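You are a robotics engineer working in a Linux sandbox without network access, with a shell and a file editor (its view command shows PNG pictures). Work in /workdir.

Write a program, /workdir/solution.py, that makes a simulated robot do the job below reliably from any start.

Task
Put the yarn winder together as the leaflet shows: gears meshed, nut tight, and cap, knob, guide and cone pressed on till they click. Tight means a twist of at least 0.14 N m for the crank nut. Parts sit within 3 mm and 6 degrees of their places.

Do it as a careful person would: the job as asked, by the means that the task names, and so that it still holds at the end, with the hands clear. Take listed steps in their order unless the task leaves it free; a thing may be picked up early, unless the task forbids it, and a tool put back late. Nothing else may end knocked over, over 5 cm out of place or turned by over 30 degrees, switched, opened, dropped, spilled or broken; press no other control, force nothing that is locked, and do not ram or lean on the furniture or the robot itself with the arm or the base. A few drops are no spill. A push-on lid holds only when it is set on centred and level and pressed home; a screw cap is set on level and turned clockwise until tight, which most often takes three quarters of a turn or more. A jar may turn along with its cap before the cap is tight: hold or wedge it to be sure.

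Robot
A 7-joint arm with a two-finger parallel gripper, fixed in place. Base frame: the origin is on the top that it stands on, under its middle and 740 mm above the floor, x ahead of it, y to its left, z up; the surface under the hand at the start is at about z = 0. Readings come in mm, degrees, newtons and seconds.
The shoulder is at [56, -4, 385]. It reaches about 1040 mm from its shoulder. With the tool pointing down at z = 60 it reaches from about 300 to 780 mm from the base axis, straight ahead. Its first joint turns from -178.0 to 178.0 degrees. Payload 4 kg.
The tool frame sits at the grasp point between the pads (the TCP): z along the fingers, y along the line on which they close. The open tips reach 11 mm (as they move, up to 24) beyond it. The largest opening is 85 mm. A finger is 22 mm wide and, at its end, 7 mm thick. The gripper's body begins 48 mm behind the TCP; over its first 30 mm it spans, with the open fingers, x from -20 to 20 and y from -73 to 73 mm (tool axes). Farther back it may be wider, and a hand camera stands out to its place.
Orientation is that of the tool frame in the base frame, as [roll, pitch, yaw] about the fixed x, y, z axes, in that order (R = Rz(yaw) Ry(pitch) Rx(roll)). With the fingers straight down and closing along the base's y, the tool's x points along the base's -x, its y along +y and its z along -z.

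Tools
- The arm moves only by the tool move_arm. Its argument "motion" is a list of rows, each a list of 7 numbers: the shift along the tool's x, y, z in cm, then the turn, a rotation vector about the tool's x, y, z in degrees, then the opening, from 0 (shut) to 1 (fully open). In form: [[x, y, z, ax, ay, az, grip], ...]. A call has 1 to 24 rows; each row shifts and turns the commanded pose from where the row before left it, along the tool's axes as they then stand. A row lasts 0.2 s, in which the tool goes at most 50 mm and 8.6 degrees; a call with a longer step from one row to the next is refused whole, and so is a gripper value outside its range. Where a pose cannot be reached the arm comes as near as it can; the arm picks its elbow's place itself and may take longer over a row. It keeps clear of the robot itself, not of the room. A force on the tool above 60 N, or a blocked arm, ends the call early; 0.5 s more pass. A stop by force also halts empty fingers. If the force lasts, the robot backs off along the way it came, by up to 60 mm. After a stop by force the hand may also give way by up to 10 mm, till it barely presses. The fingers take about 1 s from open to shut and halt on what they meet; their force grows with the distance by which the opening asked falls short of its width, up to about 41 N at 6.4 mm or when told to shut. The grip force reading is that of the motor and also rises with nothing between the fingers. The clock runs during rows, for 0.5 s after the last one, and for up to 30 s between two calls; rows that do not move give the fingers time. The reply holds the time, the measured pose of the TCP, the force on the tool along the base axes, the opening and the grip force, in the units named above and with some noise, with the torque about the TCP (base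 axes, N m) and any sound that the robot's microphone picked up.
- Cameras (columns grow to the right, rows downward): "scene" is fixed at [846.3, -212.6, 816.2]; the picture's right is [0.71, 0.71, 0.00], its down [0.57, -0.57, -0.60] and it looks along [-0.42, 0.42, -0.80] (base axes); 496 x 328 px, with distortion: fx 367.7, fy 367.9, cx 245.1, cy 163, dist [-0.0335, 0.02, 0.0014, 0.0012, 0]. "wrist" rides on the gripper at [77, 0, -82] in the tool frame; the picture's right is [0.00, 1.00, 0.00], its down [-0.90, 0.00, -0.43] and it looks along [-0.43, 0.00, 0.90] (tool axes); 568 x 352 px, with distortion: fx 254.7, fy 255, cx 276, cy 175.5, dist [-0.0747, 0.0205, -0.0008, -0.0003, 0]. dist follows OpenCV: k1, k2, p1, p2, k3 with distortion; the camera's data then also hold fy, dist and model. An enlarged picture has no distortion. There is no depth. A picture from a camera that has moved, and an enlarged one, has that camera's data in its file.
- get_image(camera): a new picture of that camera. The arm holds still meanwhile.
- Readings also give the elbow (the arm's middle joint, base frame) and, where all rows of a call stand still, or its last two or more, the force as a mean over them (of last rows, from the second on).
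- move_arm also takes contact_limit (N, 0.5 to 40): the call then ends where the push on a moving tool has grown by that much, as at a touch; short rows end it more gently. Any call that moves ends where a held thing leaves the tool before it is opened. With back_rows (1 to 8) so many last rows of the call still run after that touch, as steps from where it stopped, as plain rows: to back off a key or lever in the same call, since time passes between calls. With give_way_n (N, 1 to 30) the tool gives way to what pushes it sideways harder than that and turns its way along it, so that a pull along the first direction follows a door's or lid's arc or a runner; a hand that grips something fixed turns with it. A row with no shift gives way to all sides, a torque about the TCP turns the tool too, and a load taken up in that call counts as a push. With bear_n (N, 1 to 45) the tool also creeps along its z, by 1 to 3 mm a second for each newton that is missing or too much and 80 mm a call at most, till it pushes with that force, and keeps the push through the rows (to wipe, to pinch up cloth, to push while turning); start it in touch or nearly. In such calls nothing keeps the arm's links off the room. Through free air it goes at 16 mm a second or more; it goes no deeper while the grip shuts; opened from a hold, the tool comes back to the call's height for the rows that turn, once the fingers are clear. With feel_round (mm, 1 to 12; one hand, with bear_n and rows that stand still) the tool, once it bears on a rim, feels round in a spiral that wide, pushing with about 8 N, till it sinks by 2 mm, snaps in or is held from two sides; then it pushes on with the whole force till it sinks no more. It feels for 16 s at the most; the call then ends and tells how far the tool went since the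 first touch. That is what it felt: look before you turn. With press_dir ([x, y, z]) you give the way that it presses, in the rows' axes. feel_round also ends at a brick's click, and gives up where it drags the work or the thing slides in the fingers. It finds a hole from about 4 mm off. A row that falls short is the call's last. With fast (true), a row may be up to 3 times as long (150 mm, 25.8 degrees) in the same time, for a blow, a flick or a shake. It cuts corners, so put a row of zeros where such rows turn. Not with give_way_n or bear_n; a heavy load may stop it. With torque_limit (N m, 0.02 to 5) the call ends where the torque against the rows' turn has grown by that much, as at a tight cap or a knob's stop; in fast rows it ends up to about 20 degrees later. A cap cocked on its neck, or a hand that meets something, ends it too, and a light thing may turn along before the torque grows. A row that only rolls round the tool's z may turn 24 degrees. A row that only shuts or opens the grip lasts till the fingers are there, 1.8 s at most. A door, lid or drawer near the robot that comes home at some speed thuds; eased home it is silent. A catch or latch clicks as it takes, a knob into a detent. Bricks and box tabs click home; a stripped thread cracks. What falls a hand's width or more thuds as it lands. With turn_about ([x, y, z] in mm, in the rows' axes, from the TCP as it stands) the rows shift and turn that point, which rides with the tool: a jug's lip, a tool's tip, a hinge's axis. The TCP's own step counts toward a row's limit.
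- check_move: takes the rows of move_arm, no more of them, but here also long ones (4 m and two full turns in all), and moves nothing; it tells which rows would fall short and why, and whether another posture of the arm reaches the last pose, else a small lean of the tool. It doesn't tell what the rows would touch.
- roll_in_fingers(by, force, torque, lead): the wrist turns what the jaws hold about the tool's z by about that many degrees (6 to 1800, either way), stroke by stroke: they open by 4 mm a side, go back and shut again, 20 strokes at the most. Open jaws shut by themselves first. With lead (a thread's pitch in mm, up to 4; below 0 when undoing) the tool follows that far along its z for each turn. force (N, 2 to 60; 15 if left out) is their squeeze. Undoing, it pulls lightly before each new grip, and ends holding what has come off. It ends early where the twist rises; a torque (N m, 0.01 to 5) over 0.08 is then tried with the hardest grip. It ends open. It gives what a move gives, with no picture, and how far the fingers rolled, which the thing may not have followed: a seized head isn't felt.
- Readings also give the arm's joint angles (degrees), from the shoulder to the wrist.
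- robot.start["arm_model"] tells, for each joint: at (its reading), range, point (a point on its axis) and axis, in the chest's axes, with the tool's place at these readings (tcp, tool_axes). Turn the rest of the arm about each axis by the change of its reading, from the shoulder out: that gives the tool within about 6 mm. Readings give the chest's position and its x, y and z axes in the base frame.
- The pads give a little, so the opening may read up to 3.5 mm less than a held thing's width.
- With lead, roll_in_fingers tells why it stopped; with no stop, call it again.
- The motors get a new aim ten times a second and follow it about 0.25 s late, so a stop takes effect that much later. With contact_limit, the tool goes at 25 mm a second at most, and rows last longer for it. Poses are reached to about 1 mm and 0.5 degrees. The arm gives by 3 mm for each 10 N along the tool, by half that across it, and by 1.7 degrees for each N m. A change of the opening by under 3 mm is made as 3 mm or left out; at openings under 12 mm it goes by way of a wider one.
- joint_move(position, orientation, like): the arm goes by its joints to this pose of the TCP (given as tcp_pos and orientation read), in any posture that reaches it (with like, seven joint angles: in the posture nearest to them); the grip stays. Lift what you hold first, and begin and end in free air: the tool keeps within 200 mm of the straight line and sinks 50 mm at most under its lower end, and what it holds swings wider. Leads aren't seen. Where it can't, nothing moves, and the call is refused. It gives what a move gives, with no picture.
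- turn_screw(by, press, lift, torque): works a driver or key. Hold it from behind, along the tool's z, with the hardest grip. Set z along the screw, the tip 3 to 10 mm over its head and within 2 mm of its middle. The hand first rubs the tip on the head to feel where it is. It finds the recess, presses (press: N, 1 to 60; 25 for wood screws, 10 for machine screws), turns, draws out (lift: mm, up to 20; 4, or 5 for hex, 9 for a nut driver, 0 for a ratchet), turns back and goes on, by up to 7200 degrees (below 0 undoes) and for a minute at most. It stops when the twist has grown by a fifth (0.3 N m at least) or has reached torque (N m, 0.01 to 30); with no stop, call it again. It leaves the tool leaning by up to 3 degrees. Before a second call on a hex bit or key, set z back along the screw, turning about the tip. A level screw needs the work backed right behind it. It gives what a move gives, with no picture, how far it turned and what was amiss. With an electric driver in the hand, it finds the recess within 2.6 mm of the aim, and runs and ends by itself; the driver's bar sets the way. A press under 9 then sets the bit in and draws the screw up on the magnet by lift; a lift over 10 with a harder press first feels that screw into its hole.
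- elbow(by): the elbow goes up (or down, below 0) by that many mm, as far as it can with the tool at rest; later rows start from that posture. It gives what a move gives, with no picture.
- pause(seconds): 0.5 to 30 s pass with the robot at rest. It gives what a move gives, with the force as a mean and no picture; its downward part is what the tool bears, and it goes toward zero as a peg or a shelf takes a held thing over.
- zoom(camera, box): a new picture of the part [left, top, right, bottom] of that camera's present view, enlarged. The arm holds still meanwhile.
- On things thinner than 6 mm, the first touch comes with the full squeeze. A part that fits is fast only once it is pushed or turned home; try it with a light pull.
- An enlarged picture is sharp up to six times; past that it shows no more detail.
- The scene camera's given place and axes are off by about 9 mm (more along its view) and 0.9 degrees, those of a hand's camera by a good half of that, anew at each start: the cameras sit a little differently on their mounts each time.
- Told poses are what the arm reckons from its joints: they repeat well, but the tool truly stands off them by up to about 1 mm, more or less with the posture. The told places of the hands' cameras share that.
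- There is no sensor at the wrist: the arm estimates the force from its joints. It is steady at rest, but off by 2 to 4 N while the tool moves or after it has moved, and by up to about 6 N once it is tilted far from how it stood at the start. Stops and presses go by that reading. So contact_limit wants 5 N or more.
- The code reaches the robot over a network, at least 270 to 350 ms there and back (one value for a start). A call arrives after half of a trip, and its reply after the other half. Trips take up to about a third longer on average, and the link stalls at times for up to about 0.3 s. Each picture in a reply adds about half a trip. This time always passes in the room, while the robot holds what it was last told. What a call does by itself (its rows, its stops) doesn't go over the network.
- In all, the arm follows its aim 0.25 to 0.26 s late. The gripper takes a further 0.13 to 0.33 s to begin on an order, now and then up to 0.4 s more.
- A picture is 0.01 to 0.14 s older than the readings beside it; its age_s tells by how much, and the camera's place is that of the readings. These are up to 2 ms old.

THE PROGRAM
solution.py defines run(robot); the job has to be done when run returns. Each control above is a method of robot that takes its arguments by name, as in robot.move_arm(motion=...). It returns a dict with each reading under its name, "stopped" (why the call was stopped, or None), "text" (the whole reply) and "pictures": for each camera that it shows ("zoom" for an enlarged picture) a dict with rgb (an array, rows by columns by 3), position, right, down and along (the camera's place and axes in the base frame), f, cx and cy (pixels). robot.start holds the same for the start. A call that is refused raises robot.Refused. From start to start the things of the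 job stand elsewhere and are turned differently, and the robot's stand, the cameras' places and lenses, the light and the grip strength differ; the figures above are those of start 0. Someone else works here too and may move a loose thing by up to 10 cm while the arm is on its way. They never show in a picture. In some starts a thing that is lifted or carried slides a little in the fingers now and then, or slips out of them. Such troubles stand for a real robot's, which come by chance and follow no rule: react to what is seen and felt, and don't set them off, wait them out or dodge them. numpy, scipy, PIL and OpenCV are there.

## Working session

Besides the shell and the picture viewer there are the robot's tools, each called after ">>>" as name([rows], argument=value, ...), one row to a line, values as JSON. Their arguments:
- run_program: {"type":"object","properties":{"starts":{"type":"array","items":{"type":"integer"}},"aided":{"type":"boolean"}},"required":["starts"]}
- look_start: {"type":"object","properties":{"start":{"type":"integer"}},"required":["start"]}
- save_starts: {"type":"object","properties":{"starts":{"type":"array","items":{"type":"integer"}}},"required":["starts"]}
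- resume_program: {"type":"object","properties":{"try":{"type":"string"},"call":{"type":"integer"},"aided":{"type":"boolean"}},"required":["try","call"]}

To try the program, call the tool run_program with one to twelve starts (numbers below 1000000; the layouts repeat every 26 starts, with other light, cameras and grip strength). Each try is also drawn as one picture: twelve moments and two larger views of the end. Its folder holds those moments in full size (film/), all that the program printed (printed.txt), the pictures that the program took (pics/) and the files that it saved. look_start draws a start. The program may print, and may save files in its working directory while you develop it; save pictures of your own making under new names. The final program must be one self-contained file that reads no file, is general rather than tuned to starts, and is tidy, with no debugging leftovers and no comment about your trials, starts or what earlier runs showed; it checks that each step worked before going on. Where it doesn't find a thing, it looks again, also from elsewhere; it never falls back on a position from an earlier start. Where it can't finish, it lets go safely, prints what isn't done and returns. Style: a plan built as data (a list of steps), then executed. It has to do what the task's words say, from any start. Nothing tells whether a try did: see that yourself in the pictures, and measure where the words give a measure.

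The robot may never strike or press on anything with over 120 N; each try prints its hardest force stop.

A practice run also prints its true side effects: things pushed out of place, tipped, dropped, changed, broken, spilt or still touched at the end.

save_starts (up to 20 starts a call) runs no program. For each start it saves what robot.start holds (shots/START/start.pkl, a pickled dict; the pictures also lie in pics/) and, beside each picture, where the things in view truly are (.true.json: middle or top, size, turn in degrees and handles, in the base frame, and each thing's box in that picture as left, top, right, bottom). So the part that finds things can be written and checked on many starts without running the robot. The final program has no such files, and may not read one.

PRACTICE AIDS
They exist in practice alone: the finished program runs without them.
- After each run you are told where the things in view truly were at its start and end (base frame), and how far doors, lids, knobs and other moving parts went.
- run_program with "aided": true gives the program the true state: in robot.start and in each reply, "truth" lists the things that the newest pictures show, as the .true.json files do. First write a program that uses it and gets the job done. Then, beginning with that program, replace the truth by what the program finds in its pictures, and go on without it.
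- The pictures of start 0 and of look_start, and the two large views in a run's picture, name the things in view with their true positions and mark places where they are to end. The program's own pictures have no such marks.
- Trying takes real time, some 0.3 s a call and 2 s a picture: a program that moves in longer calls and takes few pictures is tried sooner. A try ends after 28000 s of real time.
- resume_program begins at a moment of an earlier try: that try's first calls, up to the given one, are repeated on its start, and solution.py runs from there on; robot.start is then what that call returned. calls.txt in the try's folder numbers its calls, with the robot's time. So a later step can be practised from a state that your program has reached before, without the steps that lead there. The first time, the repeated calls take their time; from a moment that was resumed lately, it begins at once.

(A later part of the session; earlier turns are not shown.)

```bash
cd /workdir && wc -l src/*.py dev/*.py && cat src/00_head.py src/10_shapes.py
```

```text
    99 src/00_head.py
   240 src/10_shapes.py
   106 src/20_arm.py
   249 src/30_vision.py
   280 src/40_world.py
   210 src/50_plan.py
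    20 dev/c1.py
    12 dev/c2.py
    19 dev/c3.py
     7 dev/c4.py
    22 dev/e1.py
    19 dev/e2.py
    34 dev/e3.py
    39 dev/e4.py
     6 dev/ed.py
   106 dev/fit0.py
    20 dev/kin0.py
   122 dev/lib0.py
    21 dev/m1.py
    55 dev/m2.py
    18 dev/m3.py
    31 dev/m4.py
    15 dev/mont.py
    12 dev/q1.py
    12 dev/q2.py
    20 dev/sheet.py
    21 dev/t_hand.py
    35 dev/v1.py
    34 dev/v2.py
    22 dev/v3.py
    56 dev/v4.py
    31 dev/x1.py
    31 dev/x2.py
  2024 total
"""Puts the yarn winder together as its leaflet shows.

The hand camera surveys the table and is calibrated on the winder's base. Each part is then found
by its colour, measured by fitting its outline, taken with a grasp that is planned clear of
everything else, and fitted by feel. Lengths are in mm, angles in degrees and forces in N; a pose
is a 4 x 4 matrix in the robot's base frame.
"""
import functools
import itertools
import math
from dataclasses import dataclass, field

import cv2
import numpy as np
from scipy import fft, ndimage
from scipy.spatial.transform import Rotation

UP = np.array([0.0, 0.0, 1.0])


class Setback(Exception):
    """Something did not go as planned; the step may be tried again."""


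# ------------------------------------------------------------------------------------- geometry

def frame(place=(0, 0, 0), axes=None):
    pose = np.eye(4)
    pose[:3, 3] = place
    if axes is not None:
        pose[:3, :3] = axes
    return pose


def turn(*vector):
    """The rotation matrix of a rotation vector given in degrees."""
    return cv2.Rodrigues(np.radians(np.array(vector, float)))[0]


def turn_of(axes):
    return np.degrees(Rotation.from_matrix(axes).as_rotvec())


def spun(pose, angle):
    """The pose turned about its own z."""
    return pose @ frame(axes=turn(0, 0, angle))


def shifted(pose, shift):
    return frame(pose[:3, 3] + shift, pose[:3, :3])


def inverse(pose):
    return frame(-pose[:3, 3] @ pose[:3, :3], pose[:3, :3].T)


def carry(pose, points):
    return np.asarray(points, float) @ pose[:3, :3].T + pose[:3, 3]


def unit(vectors):
    return vectors / (np.linalg.norm(vectors, axis=-1, keepdims=True) + 1e-12)


def length(vector):
    return float(np.linalg.norm(vector))


def angle_between(a, b):
    return math.degrees(math.acos(np.clip(unit(a) @ unit(b), -1, 1)))


def heading(vector):
    return math.degrees(math.atan2(vector[1], vector[0]))


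def wrapped(angle):
    return (angle + 180) % 360 - 180


def pointing(yaw, tilt):
    """Axes whose z leans by `tilt` from the vertical towards the heading `yaw`."""
    return turn(0, 0, yaw) @ turn(0, tilt, 0)


def circle(count):
    angles = np.arange(count) * 2 * np.pi / count
    return np.c_[np.cos(angles), np.sin(angles), np.zeros(count)]


def line(start, end, step=45.0, swing=8.0):
    """Poses from `start` (left out) straight to `end`, at most `step` mm and `swing` deg apart."""
    shift = end[:3, 3] - start[:3, 3]
    twist = turn_of(start[:3, :3].T @ end[:3, :3])
    count = max(1, math.ceil(max(length(shift) / step, length(twist) / swing)))
    return [frame(start[:3, 3] + shift * t, start[:3, :3] @ turn(*twist * t))
            for t in np.arange(1, count + 1) / count]


# --------------------------------------------------------------------------------------- shapes

class Solid:
    """A box, or a cylinder about its z: what clearances and lines of sight are reckoned with."""

    def __init__(self, pose, half, is_round=False):
        self.pose, self.half, self.is_round = pose, np.array(half, float), is_round
        self.back = inverse(pose)
        rim = circle(16) if is_round else np.array([[1, 1, 0], [-1, 1, 0], [-1, -1, 0], [1, -1, 0]])
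        self.corners = carry(pose, np.vstack([rim - UP, rim + UP]) * self.half)

    def moved(self, pose):
        return Solid(pose @ self.pose, self.half, self.is_round)

    def distance(self, points):
        local = np.abs(carry(self.back, points))
        if self.is_round:
            over = np.stack([np.hypot(local[..., 0], local[..., 1]) - self.half[0],
                             local[..., 2] - self.half[2]], -1)
        else:
            over = local - self.half
        return np.linalg.norm(np.maximum(over, 0), axis=-1) + np.minimum(over.max(-1), 0)

    def hides(self, points, eye):
        """Whether the solid stands between each point and the eye."""
        origin = carry(self.back, eye)
        rays = carry(self.back, points) - origin + 1e-9
        ends = np.stack([(-self.half - origin) / rays, (self.half - origin) / rays])
        enter, leave = ends.min(0).max(-1), ends.max(0).min(-1)
        if self.is_round:
            a, b = (rays[:, :2] ** 2).sum(1), rays[:, :2] @ origin[:2]
            root = np.sqrt(np.maximum(b * b - a * (origin[:2] @ origin[:2] - self.half[0] ** 2), 0))
            enter, leave = np.maximum(enter, (-b - root) / a), np.minimum(leave, (root - b) / a)
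        return np.maximum(enter, 0) < np.minimum(leave, 1 - 1.5 / np.linalg.norm(rays, axis=1))

    def surface(self, step):
        spans = [np.linspace(-h, h, math.ceil(2 * h / step) + 1) for h in self.half]
        if self.is_round:
            radius, top = self.half[0], self.half[2]
            rings = [(radius, z) for z in spans[2]]
            rings += [(r, z) for r in np.arange(radius - step, 0, -step) for z in (-top, top)]
            local = np.vstack([circle(math.ceil(6.3 * r / step) + 2) * r + UP * z for r, z in rings])
        else:
            local = np.stack(np.meshgrid(*spans), -1).reshape(-1, 3)
            local = local[(np.abs(local) > self.half - 1e-6).any(1)]
        return carry(self.pose, local)


def box(xs, ys, zs, pose=frame()):
    spans = np.array([xs, ys, zs], float)
    return Solid(pose @ frame(spans.mean(1)), np.abs(spans[:, 1] - spans[:, 0]) / 2)


def drum(radius, low, high, pose=frame()):
    return Solid(pose @ frame(UP * (low + high) / 2), (radius, radius, (high - low) / 2), True)


class Lathe:
    """A turned form. Its profile lists (radius, height): outwards, up the side, and inwards."""

    def __init__(self, profile, pose=frame(), lowest_edge=-1.0):
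        self.profile, self.pose, self.back = np.array(profile, float), pose, inverse(pose)
        self.steps = np.diff(self.profile, axis=0)
        normals = unit(self.steps[:, ::-1] * (1, -1))
        points, tangents, sides, marks = [], [], [], []
        for i, (radius, z) in enumerate(self.profile[1:-1]):
            if z >= lowest_edge:
                rim = circle(int(np.clip(3.2 * radius, 14, 64)))
                points.append(rim * radius + UP * z)
                tangents.append(np.cross(UP, rim))
                sides.append(np.stack([rim * n[0] + UP * n[1] for n in normals[i:i + 2]], 1))
                marks.append(np.full(len(rim), normals[i] @ normals[i + 1] < 0.8))
        self.rims = [np.concatenate(part) for part in (points, tangents, sides, marks)]
        self.walls = np.array([(*(start + step * t), step[0] / step[1])
                               for start, step in zip(self.profile, self.steps)
                               if step[1] > 1.4 and start[1] >= lowest_edge
                               for t in (np.arange(0.5, step[1] / 2.2) * 2.2 / step[1])]).reshape(-1, 3)

    def edges(self, eye):
        """Points, tangents and outward normals (zero at a crease) of the edges that face the eye."""
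        eye = carry(self.back, eye)
        points, tangents, outward = facing_edges(*self.rims, eye)
        radius, z, slope = self.walls.T
        cosine = (radius + slope * (eye[2] - z)) / (math.hypot(eye[0], eye[1]) + 1e-9)
        seen = np.abs(cosine) < 1
        for side in (-1, 1):
            angle = math.atan2(eye[1], eye[0]) + side * np.arccos(cosine[seen])
            out = np.c_[np.cos(angle), np.sin(angle), 0 * angle]
            points = np.vstack([points, out * radius[seen, None] + UP * z[seen, None]])
            tangents = np.vstack([tangents, out * slope[seen, None] + UP])
            outward = np.vstack([outward, out])
        axes = self.pose[:3, :3].T
        return carry(self.pose, points), tangents @ axes, outward @ axes

    def contains(self, points):
        local = carry(self.back, points)
        radius, z = np.hypot(local[..., 0], local[..., 1]), local[..., 2]
        inside = np.zeros(z.shape, bool)
        for (r0, z0), (dr, dz) in zip(self.profile, self.steps):
            if dz:
                inside ^= ((z0 > z) != (z0 + dz > z)) & (radius + 0.15 * np.sign(dz) < r0 + (z - z0) * dr / dz)
        return inside


class Slab:
    """A box whose straight edges are fitted, apart from those that lie on the table."""

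    def __init__(self, solid, step=6.0):
        self.solid = solid
        rows = []
        for along, a, b in ((0, 1, 2), (1, 0, 2), (2, 0, 1)):
            for side_a, side_b in itertools.product((-1, 1), (1,) if along < 2 else (-1, 1)):
                normals = np.eye(3)[[a, b]] * [[side_a], [side_b]]
                for t in np.arange(step / 2 - solid.half[along], solid.half[along] - 2, step):
                    rows.append((normals.sum(0) * solid.half + np.eye(3)[along] * t, np.eye(3)[along], normals))
        points, tangents, sides = map(np.array, zip(*rows))
        axes = solid.pose[:3, :3].T
        self.rims = carry(solid.pose, points), tangents @ axes, sides @ axes, np.zeros(len(rows), bool)

    def edges(self, eye):
        return facing_edges(*self.rims, eye)

    def contains(self, points):
        return self.solid.distance(points) < -0.2


def facing_edges(points, tangents, sides, creased, eye):
    facing = np.einsum('nsk,nk->ns', sides, eye - points) > 0
    outline = facing[:, 0] != facing[:, 1]
    seen = outline | (facing[:, 0] & creased)
    return points[seen], tangents[seen], (unit(sides.sum(1)) * outline[:, None])[seen]


class Shape:
    """A rigid thing: exact `forms` for fitting its edges, and `solids` for its bulk."""

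    def __init__(self, forms, solids, step=3.0):
        self.forms, self.solids = forms, solids
        self.bulk = sorted((solid for solid in solids if solid.half[:2].min() > 4.8), key=lambda solid: -solid.half.prod())
        self.cloud = np.vstack([solid.surface(step) for solid in solids])
        self.middle = (self.cloud.min(0) + self.cloud.max(0)) / 2
        self.radius = np.linalg.norm(self.cloud - self.middle, axis=1).max()

    def edges(self, eye):
        """The edges that the shape does not hide itself: points, tangents, outward normals."""
        points, tangents, outward = map(np.vstack, zip(*(form.edges(eye) for form in self.forms)))
        reach = np.cumsum(np.linspace(0.8, 3.0, 40))
        rays = points[:, None] + unit(eye - points)[:, None] * reach[reach < 2 * self.radius, None]
        seen = ~np.any([form.contains(rays).any(1) for form in self.forms], axis=0)
        return points[seen], tangents[seen], outward[seen]


def rounded_top(radius, top, rounding):
    return [(radius - rounding * (1 - math.cos(a)), top - rounding * (1 - math.sin(a)))
            for a in np.radians([0, 30, 60, 90])] + [(0, top)]


def bore_mouth(radius, depth):
    return [(0, depth), (radius, depth), (radius, 1.1), (radius + 1.1, 0)]


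def pin(radius, low, top):
    return [(radius, low), (radius, top - 1.1), (radius - 1.1, top), (0, top)]


def wheel(root, hub, *extras):
    profile = [(5.15, 0), (root, 0), (root, 10), (hub, 10), (hub, 24), (6.2, 24), (5.15, 22.9), (5.15, 0)]
    return Shape([Lathe(profile, lowest_edge=8)], [drum(root + 4.6, 0, 10), drum(hub, 10, 24), *extras])


def at_x(x):
    return frame((x, 0, 0))


# The base's frame lies on the table under the idler's axle; its x points to the crank's axle.
SOCKET, SPINDLE, AXLE, CRANK = at_x(-120.4), at_x(-45.4), at_x(0), at_x(67.8)
WASHER = [(0, 16), (10, 16), (10, 18)]
PLATE = box((-136, 115.5), (-36.2, 36.2), (0, 15.6))
TABS = [box((x - 12, x + 12), (side * 36, side * 59.5), (0, 3)) for x in (-84.5, 70) for side in (-1, 1)]
BASE_SHAPE = Shape(
    [Lathe(WASHER + pin(4, 18, 50), SPINDLE), Lathe(WASHER + pin(5, 18, 52.5), AXLE),
     Lathe(WASHER + [(5, 18), (5, 42)] + pin(2.95, 42, 56), CRANK),
     Lathe([(0, 16), (10.9, 16), (10.9, 36), (6.2, 36), (4.7, 34.5), (4.7, 18), (0, 18)], SOCKET), Slab(PLATE)],
    [PLATE, *TABS, drum(4, 16, 50, SPINDLE), drum(5, 16, 52.5, AXLE), drum(5, 16, 42, CRANK),
     drum(3, 42, 56, CRANK), drum(11, 16, 36, SOCKET)], step=4)

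BLOCK_BODY = box((-75, 75), (-40, 40), (0, 20))
BLOCK_HOLES = [frame((x, 0, 4)) for x in (-49.5, 49.5)]
BLOCK_SHAPE = Shape([Slab(BLOCK_BODY)], [BLOCK_BODY, drum(5, 20, 33, at_x(-35)), drum(5, 20, 33, at_x(35))], step=4)

# The leaflet's frame lies under the middle of its lower edge; it leans back towards +y.
LEAFLET_SHAPE = Shape([], [box((-212, 212), (0, 297), (-3, 0), frame(axes=turn(63.5, 0, 0))),
                           box((-212, 212), (0, 195), (0, 3)), box((-212, 212), (135, 195), (0, 265))], step=6)

CRANK_PIN = frame((28, 0, 10))
BARREL = frame((0, 0, 24), turn(0, 22, 0))
EYELET = np.array([(8.8 * math.sin(a), 0.9 * a, 119.9 - 8.8 * math.cos(a)) for a in np.linspace(0, 8, 40)])

SMALL_GEAR_SHAPE = Shape(
    [Lathe([(0, 0), (14.9, 0), (14.9, 10), (9.5, 10), (9.5, 40)] + pin(5, 40, 54), lowest_edge=8)],
    [drum(19.5, 0, 10), drum(9.5, 10, 40), drum(5, 40, 54)])
IDLER_SHAPE = wheel(24.9, 9.5)
CRANK_GEAR_SHAPE = wheel(37.2, 10.8, drum(3.5, 0, 16, CRANK_PIN))
PIN_SHAPE = Shape([Lathe([(0, 0)] + pin(3.35, 0, 16))], [drum(3.4, 0, 16)])
NUT_SHAPE = Shape([Lathe([(3.2, 0), (12.8, 0), (12.8, 14.5), (3.2, 14.5), (3.2, 0)])], [drum(13, 0, 15)])
CAP_SHAPE = Shape([Lathe(bore_mouth(5, 10) + [(9, 0)] + rounded_top(9, 15, 2.8))], [drum(9, 0, 15)])
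KNOB_SHAPE = Shape([Lathe(bore_mouth(3.7, 15) + [(8.45, 0)] + rounded_top(8.45, 40, 3.8))], [drum(8.5, 0, 40)])
GUIDE_SHAPE = Shape(
    [Lathe([(0, 0), (3.4, 0), (4.5, 1.1), (4.5, 16), (8, 16), (8, 49), (3.5, 55), (1.7, 55), (1.7, 109), (0, 109)])],
    [drum(4.5, 0, 16), drum(8, 16, 53), drum(1.8, 53, 109), box((-11, 11), (-1, 8), (109, 131))])
CONE_SHAPE = Shape(
    [Lathe([(0, 0), (41.8, 0), (41.8, 4.1), (17.8, 4.1), (14.6, 83), (16, 84), (16, 88), (14, 90), (0, 90)], BARREL),
     Lathe(bore_mouth(5.2, 13) + [(10.45, 0), (10.45, 28), (0, 28)])],
    [drum(42, 0, 4, BARREL), drum(17.3, 4, 44, BARREL), drum(15.8, 44, 90, BARREL), drum(10.5, 0, 24)])

STAND = Shape([], [box((-110, 130), (-170, 190), (0, 102)), drum(55, 0, 440, at_x(60)),
                   drum(30, 0, 900, frame((-70, 160, 0)))], step=6)


def fingertip(gap):
    """How far the fingertips reach beyond the TCP at this opening."""
    return 11 + 0.95 * (math.sqrt(57.1 ** 2 - (gap / 2 - 5) ** 2) - 43)


def fingers(gap):
    """The fingers at this opening, in the tool's frame; the first four solids are their tips."""
    half, tip = gap / 2, fingertip(gap)
    link = frame((0, half + 25, tip - 51), turn(-140 - 1.1 * half, 0, 0))
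    finger = [box((-11, 11), (half, half + 7.5), (tip - 38, tip)),
              box((-11, 11), (half, half + 12.5), (tip - 42, tip - 6)),
              box((-19, 19), (half + 2, half + 16), (-70, tip - 39)),
              box((-14, 14), (half + 2, half + 30), (tip - 60, tip - 42)),
              box((-14, 14), (-8, 8), (-6, 55), link)]
    both = [solid.moved(spun(frame(), angle)) for solid in finger for angle in (0, 180)]
    return both + [box((-20, 20), (-62, 62), (-95, -60))]


WRIST = [drum(40, -110, -64), drum(47, -345, -100), box((-68, -35), (-22, 22), (-135, -75)),
         box((-17, 17), (-25, 25), (-38, 2), frame((77, 0, -82), turn(0, -25.5, 0))),
         box((30, 80), (-15, 15), (-135, -98)), box((30, 85), (-50, 50), (-195, -135))]
```

```bash
cd /workdir && cat src/20_arm.py src/30_vision.py
```

```text
# ------------------------------------------------------------------------------------------ arm

SHOULDER = np.array([60.0, 0.0, 384.8])
UPPER_ARM, FOREARM, HAND = 420.7, 314.3, 309.5
JOINT_RANGES = np.array([(-120, 120), (0, 115), (-90, 90), (14, 143), (-175, 175), (-113, 113), (-170, 170)])
DOWN = np.diag([1.0, -1.0, -1.0])
WIDEST = 85.0
GIVE = np.array([0.15, 0.15, 0.3])


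def joints_for(poses):
    """Joint angles that put the tool at each pose with the elbow up and the third joint at zero."""
    poses = np.reshape(poses, (-1, 4, 4))
    wrist = poses[:, :3, 3] - HAND * poses[:, :3, 2] - SHOULDER
    bend = np.arccos(np.clip(((wrist ** 2).sum(1) - UPPER_ARM ** 2 - FOREARM ** 2)
                             / (2 * UPPER_ARM * FOREARM), -1, 1))
    swing = np.arctan2(wrist[:, 1], wrist[:, 0])
    lean = (np.arctan2(np.hypot(wrist[:, 0], wrist[:, 1]), wrist[:, 2])
            - np.arctan2(FOREARM * np.sin(bend), UPPER_ARM + FOREARM * np.cos(bend)))
    forearm = Rotation.from_euler('ZY', np.c_[swing, lean + bend])
    along = forearm.apply(poses[:, :3, 2], inverse=True)
    roll = np.arctan(-along[:, 1] / (along[:, 0] + 1e-9)) * (np.abs(along[:, 1]) > 0.02)
    pitch = np.arctan2(along[:, 0] * np.cos(roll) - along[:, 1] * np.sin(roll), along[:, 2])
    across = (forearm * Rotation.from_euler('ZY', np.c_[-roll, pitch])).apply(poses[:, :3, 0], inverse=True)
    return np.degrees(np.c_[swing, lean, 0 * lean, bend, roll, pitch, np.arctan2(across[:, 1], -across[:, 0])])


def poses_at(joints):
    """The tool's pose for each row of joint angles."""
    swing, lean, twist, bend, roll, pitch, spin = np.radians(np.reshape(joints, (-1, 7))).T
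    upper = Rotation.from_euler('ZYZ', np.c_[swing, lean, -twist])
    forearm = upper * Rotation.from_euler('YZ', np.c_[bend, -roll])
    poses = np.tile(np.eye(4), (len(swing), 1, 1))
    poses[:, :3, :3] = (forearm * Rotation.from_euler('YZ', np.c_[pitch, np.pi - spin])).as_matrix()
    poses[:, :3, 3] = SHOULDER + upper.apply(UP * UPPER_ARM) + forearm.apply(UP * FOREARM) + HAND * poses[:, :3, 2]
    return poses


def leeway(joints):
    """For each row of joint angles, how far it stays from the limits; below 0 is out of reach."""
    return np.minimum(joints - JOINT_RANGES[:, 0], JOINT_RANGES[:, 1] - joints).min(-1)


class Arm:
    """The robot's controls in terms of poses, with the newest readings."""

    def __init__(self, robot):
        self.robot = robot
        self.clicks = 0
        self.note(robot.start)
        self.opening = min(self.gap, WIDEST)

    def note(self, reply):
        self.pose = frame(reply['tcp_pos'], Rotation.from_euler('xyz', reply['orientation'], degrees=True).as_matrix())
        self.gap, self.joints = reply['finger_gap'], np.array(reply['joint angles'])
        self.force, self.text = np.array(reply['force']), reply['text']
        self.clicks += sum(row.startswith('heard') and ('snap' in row or 'click' in row)
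                           for row in self.text.splitlines())

    def call(self, control, **arguments):
        try:
            reply = getattr(self.robot, control)(**arguments)
        except self.robot.Refused as refusal:
            raise Setback(f'{control} was refused: {refusal}') from None
        if 'tcp_pos' in reply:
            self.note(reply)
        return reply

    def follow(self, poses, rest=1, **options):
        """Moves through the poses and rests for some rows. Tells whether something stopped it."""
        rows = []
        for before, after in zip([self.pose, *poses], poses):
            step = inverse(before) @ after
            rows.append([*step[:3, 3] / 10, *turn_of(step[:3, :3])])
        rows = [[*map(float, row), self.opening / WIDEST] for row in rows + [[0] * 6] * rest]
        for part in np.array_split(rows, math.ceil(len(rows) / 24)):
            if self.call('move_arm', motion=part.tolist(), **options)['stopped']:
                return True
        return False

    def go(self, *poses):
        """Goes straight to each of the poses in turn. Tells whether something stopped it."""
        return self.follow([between for a, b in zip([self.pose, *poses], poses) for between in line(a, b, 30.0)])

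    def feel(self, pose, force, step=2.5):
        """Goes slowly towards the pose. Tells whether it ended at a touch."""
        return self.follow(line(self.pose, pose, step, 3.0), rest=0, contact_limit=force)

    def bear(self, force, idle):
        """Shifts the aim so that the hand presses straight down with the force; `idle` is the reading in free air."""
        axes = self.pose[:3, :3]
        shift = axes @ (GIVE * ((self.force - idle - UP * force) @ axes))
        self.follow(line(self.pose, shifted(self.pose, shift), 1.5), rest=2)

    def jaws(self, opening):
        self.opening = float(min(opening, WIDEST))
        self.follow([])

    def swing(self, joints):
        """Goes by the joints into this posture. Tells whether something stopped it."""
        pose = poses_at(joints)[0]
        angles = Rotation.from_matrix(pose[:3, :3]).as_euler('xyz', degrees=True)
        return bool(self.call('joint_move', position=pose[:3, 3].tolist(), orientation=angles.tolist(),
                              like=joints.tolist())['stopped'])


# --------------------------------------------------------------------------------------- vision

@dataclass(frozen=True)
class Colour:
    """A wedge about grey in the plane of log(red / green) and log(blue / green).

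    `shades` bounds the log of its brightness against that of the table near it.
    """
    hue: float
    least: float
    most: float
    width: float
    flare: float = 0.0
    shades: tuple = None


TABLE = Colour(136, 0.135, 0.48, 0.12)
BLUE = Colour(134, 0.43, 2.0, 0.2)
BLACK = Colour(-55, -0.145, 0.16, 0.15, shades=(-9, -0.15))
GREY = Colour(-55, -0.145, 0.08, 0.08)
WHITE = Colour(-55, -0.145, 0.06, 0.08, shades=(-0.45, 9))
CREAM = Colour(-60, -0.145, 0.22, 0.08, shades=(-0.45, 9))
RED = Colour(-3, 0.2, 3.0, 0.03, 0.25)
YELLOW = Colour(-79, 0.35, 3.0, 0.02, 0.18)
WOOD = Colour(-52, 0.14, 0.7, 0.03, 0.22)
GREY_FROM_TABLE = np.array([0.205, -0.195], np.float32)


def picture_pose(picture):
    axes = np.array([picture['right'], picture['down'], picture['along']], float).T
    return frame(picture['position'], Rotation.from_matrix(axes).as_matrix())


def sample(image, pixels):
    """The image's values at an array of pixels that has two axes before the last."""
    pixels = np.clip(pixels, -9, 9999).astype(np.float32)
    return cv2.remap(image, pixels[..., 0], pixels[..., 1], cv2.INTER_LINEAR)


def outlines(corners, size, grow=0):
    """A mask of the convex hulls of some sets of pixels."""
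    mask = np.zeros(size, np.uint8)
    for pixels in corners:
        hull = cv2.convexHull(np.round(np.clip(pixels, -9999, 9999) * 8).astype(np.int32))
        cv2.fillConvexPoly(mask, hull, 1, shift=3)
    return (cv2.dilate(mask, np.ones((2 * grow + 1,) * 2)) if grow else mask) > 0


class View:
    """One undistorted picture of the hand camera."""

    def __init__(self, picture, camera, gap):
        self.camera, self.told = camera, picture_pose(picture)
        self.tool = self.told @ inverse(camera.place)
        self.hand = [solid.moved(self.tool) for solid in fingers(gap)]
        self.focal, self.centre = picture['f'], np.array([picture['cx'], picture['cy']])
        self.size = picture['rgb'].shape[:2]
        self.logs = np.log(cv2.GaussianBlur(np.asarray(picture['rgb'], np.float32), (0, 0), 0.8) + 8)
        self.chroma = self.logs[..., ::2] - self.logs[..., 1:2]

    @property
    def eye(self):
        return self.told @ self.camera.error

    def project(self, points):
        local = carry(inverse(self.eye), points)
        return local[..., :2] / np.maximum(local[..., 2:], 1e-3) * self.focal + self.centre

    def shows(self, points, blockers=(), border=3):
        """Which points lie in the picture with neither the hand nor a blocker in front."""
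        pixels, eye = self.project(points), self.eye[:3, 3]
        seen = ((pixels >= border) & (pixels < np.array(self.size[::-1]) - 1 - border)).all(-1)
        for solid in (*self.hand, *blockers):
            seen[seen] = ~solid.hides(points[seen], eye)
        return seen

    def grain(self, point):
        """How many mm a pixel spans at the point."""
        return carry(inverse(self.eye), point)[2] / self.focal

    def at_height(self, pixel, height):
        ray = self.eye[:3, :3] @ (*(pixel - self.centre) / self.focal, 1)
        return self.eye[:3, 3] + ray * (height - self.eye[2, 3]) / ray[2]

    def cover(self, solids, grow=0):
        return outlines([self.project(solid.corners) for solid in solids], self.size, grow)

    def shade(self):
        """The log of each pixel's brightness against that of the table near it."""
        light, table = self.logs.mean(2), self.likeness(TABLE) + 1e-4
        sums = cv2.GaussianBlur(cv2.resize(np.dstack([light * table, table]), (48, 30), interpolation=cv2.INTER_AREA),
                                (0, 0), 2.5)
        return light - cv2.resize(sums[..., 0] / sums[..., 1], self.size[::-1])

    def likeness(self, colour):
        """For each pixel, from 0 to 1, how surely it has the colour."""
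        axes = turn(0, 0, colour.hue)[:2, :2].astype(np.float32)
        along, across = cv2.split(cv2.transform(self.chroma - self.camera.grey, axes.T))
        inside = np.minimum(np.minimum(along - colour.least, colour.most - along),
                            colour.width + colour.flare * along - np.abs(across))
        if colour.shades:
            inside = np.minimum(inside, 0.2 * np.minimum(self.shade - colour.shades[0], colour.shades[1] - self.shade))
        return np.clip(0.5 + inside / 0.04, 0, 1)


class Camera:
    """The hand camera, with the error of its told place and the tint in which it shows grey."""

    def __init__(self, arm):
        picture = arm.robot.start['pictures']['wrist']
        self.arm = arm
        self.place = inverse(arm.pose) @ picture_pose(picture)
        self.error = frame()
        self.grey = None
        self.lens = np.array([[picture['f'], 0, picture['cx']], [0, picture['f'], picture['cy']], [0, 0, 1]])
        self.distortion = np.array(picture.get('dist', np.zeros(5)), float)
        self.size = np.array(picture['rgb'].shape[1::-1])

    def take(self, corners):
        reply = self.arm.call('zoom', camera='wrist', box=[int(round(c)) for c in corners])
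        return View(reply['pictures']['zoom'], self, self.arm.gap)

    def wide(self):
        return self.take([0, 0, *self.size])

    def close(self, point, radius):
        """An enlarged picture of a ball about the point."""
        local = carry(inverse(self.arm.pose @ self.place @ self.error), point)
        local[2] = max(local[2], 0.5 * length(local))
        pixel = cv2.projectPoints(local[None], np.zeros(3), np.zeros(3), self.lens, self.distortion)[0][0, 0]
        half = self.size * np.clip(self.lens[0, 0] * radius * length(local) / local[2] ** 2 / self.size[1], 1 / 12, 0.5)
        pixel = np.clip(pixel, half, self.size - half)
        return self.take([*pixel - half, *pixel + half])

    def balance(self, views):
        """Learns the tint of grey from the table, the bluest large thing in the views."""
        chroma = np.vstack([view.chroma[view.logs.mean(2) > 3.8] for view in views])
        blueness = chroma[:, 1] - chroma[:, 0]
        self.grey = np.median(chroma[blueness > np.percentile(blueness, 97) - 0.15], 0) + GREY_FROM_TABLE


@dataclass
class Find:
    """A fitted pose, the share of its edges that were found, and their number beyond chance."""
    pose: np.ndarray = None
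    score: float = 0.0
    support: float = -math.inf


def find_edges(view, like, shape, pose, reach, blockers):
    """Seeks the shape's edges within `reach` mm of where the pose puts them.

    Gives for each edge point in view its place, the direction of the search, the offset found
    and a weight, and also what share of the points was in view.
    """
    eye = view.eye[:3, 3]
    points, tangents, outward = shape.edges(carry(inverse(pose), eye))
    points = carry(pose, points)
    seen = view.shows(points, blockers)
    points, tangents, outward = points[seen], tangents[seen] @ pose[:3, :3].T, outward[seen] @ pose[:3, :3].T
    if len(points) < 4:
        return np.zeros((0, 3)), np.zeros((0, 3)), np.zeros(0), np.zeros(0), 0.0
    across = unit(np.cross(points - eye, tangents))
    across[(across * outward).sum(1) < 0] *= -1
    grain = view.grain(points.mean(0))
    reach = max(reach, 2 * grain)
    count = math.ceil(2 * reach / grain) + 6
    offsets = np.arange(-count, count + 1) * grain / 2
    pixels = view.project(points)
    strides = view.project(points + across) - pixels
    lines = pixels[:, None] + strides[:, None] * offsets[:, None]
    aside = unit(strides[:, None, ::-1] * (1, -1))
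    profiles = np.mean([sample(view.logs, lines + aside * k) for k in (-1.5, 0, 1.5)], 0)
    slope = np.linalg.norm(profiles[:, 6:-4] - profiles[:, 4:-6], axis=2)
    before, peak, after = slope[:, :-2], slope[:, 1:-1], slope[:, 2:]
    colours = sample(like, lines)
    inner, outer = colours[:, :-12], colours[:, 12:]
    fitting = np.where(outward.any(1)[:, None], (0.15 + 0.85 * inner) * (1 - 0.35 * outer), 0.7)
    weights = np.clip((peak - 0.015) / 0.07, 0, 1) * fitting * (peak >= after) * (peak > before)
    offsets = offsets[6:-6]
    best = np.arange(len(points)), (weights * np.exp(-(offsets / reach) ** 2)).argmax(1)
    bend = np.minimum(before[best] - 2 * peak[best] + after[best], -1e-9)
    found = offsets[best[1]] + np.clip((before[best] - after[best]) / bend, -1, 1) * grain / 4
    return points, across, found, weights[best], seen.mean()


def fit(thing, pose, views, slack, blockers=(), axes=np.eye(3), reaches=(4, 2, 1, 0.6), camera_slack=None):
    """Moves the pose until the thing's edges lie on those in the views.

    `slack` says how far it may be off along and about `axes`. With `camera_slack`, the error of
    the camera's told place is fitted along with it.
    """
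    likes = [view.likeness(thing.colour) for view in views]
    stiffness = 1 / np.r_[slack, np.full(6, 1e-3) if camera_slack is None else camera_slack] ** 2
    total = np.zeros(12)
    for reach in reaches:
        pivot = carry(pose, thing.shape.middle)
        rows, offsets, weights, grains, shares = [], [], [], [], []
        for view, like in zip(views, likes):
            points, across, found, weight, share = find_edges(view, like, thing.shape, pose, reach, blockers)
            eye = view.eye
            rows.append(np.c_[across @ axes, np.radians(np.cross(points - pivot, across) @ axes),
                              -across @ eye[:3, :3], -np.radians(np.cross(points - eye[:3, 3], across) @ eye[:3, :3])])
            offsets.append(found)
            weights.append(weight)
            grains.append(np.full(len(found), view.grain(pivot)))
            shares.append(share)
        rows, offsets, weights, grains = map(np.concatenate, (rows, offsets, weights, grains))
        if len(rows) < 8:
            return Find(pose)
        noise, step = np.maximum(0.25, 0.7 * grains), np.zeros(12)
        for spread in np.linspace(reach, reach / 4, 8):
            trust = weights / (1 + ((offsets - rows @ step) / np.maximum(spread, noise)) ** 2) ** 2 / (2 * noise) ** 2
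            step = np.linalg.solve(rows.T @ (rows * trust[:, None]) + np.diag(stiffness),
                                   rows.T @ (offsets * trust) - stiffness * total)
        total += step
        pose = frame(pivot + axes @ step[:3], turn(*axes @ step[3:6])) @ shifted(pose, -pivot)
        if camera_slack is not None:
            views[0].camera.error = views[0].camera.error @ frame(step[6:9], turn(*step[9:]))
    agreement = weights * np.exp(-((offsets - rows @ step) / (2 * noise)) ** 2)
    return Find(pose, agreement.mean() * min(1.0, 2 * max(shares)), (agreement - 0.22).sum())


def match_silhouettes(view, evidence, shape, poses):
    """Slides each pose, at its height, to where its silhouette takes in the most evidence.

    The poses share the place of their middle. Gives them best first, each with its mean evidence.
    """
    cells = 64
    middle = carry(poses[0], shape.middle)
    scale = shape.radius / 16 / view.grain(middle)
    corner = view.project(middle) - scale * cells / 2
    patch = sample(cv2.GaussianBlur(evidence, (0, 0), scale / 2.5),
                   corner + scale * np.dstack(np.meshgrid(*[np.arange(cells)] * 2)))
    corners = [(view.project(solid.corners @ poses[:, :3, :3].transpose(0, 2, 1) + poses[:, None, :3, 3]) - corner) / scale
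               for solid in shape.bulk]
    stamps = np.array([outlines(pixels, (cells, cells)) for pixels in zip(*corners)], np.float32)
    sums = fft.irfft2(fft.rfft2(patch) * fft.rfft2(stamps).conj())
    sums = np.roll(sums, (14, 14), (1, 2))[:, :29, :29].reshape(len(poses), -1)
    matches = []
    for i in np.argsort(-sums.max(1))[:200]:
        down, right = np.array(divmod(sums[i].argmax(), 29)) - 14
        was = carry(poses[i], shape.middle)
        now = view.at_height(view.project(was) + scale * np.array([right, down]), was[2])
        matches.append((shifted(poses[i], now - was), sums[i].max() / stamps[i].sum()))
    return matches
```

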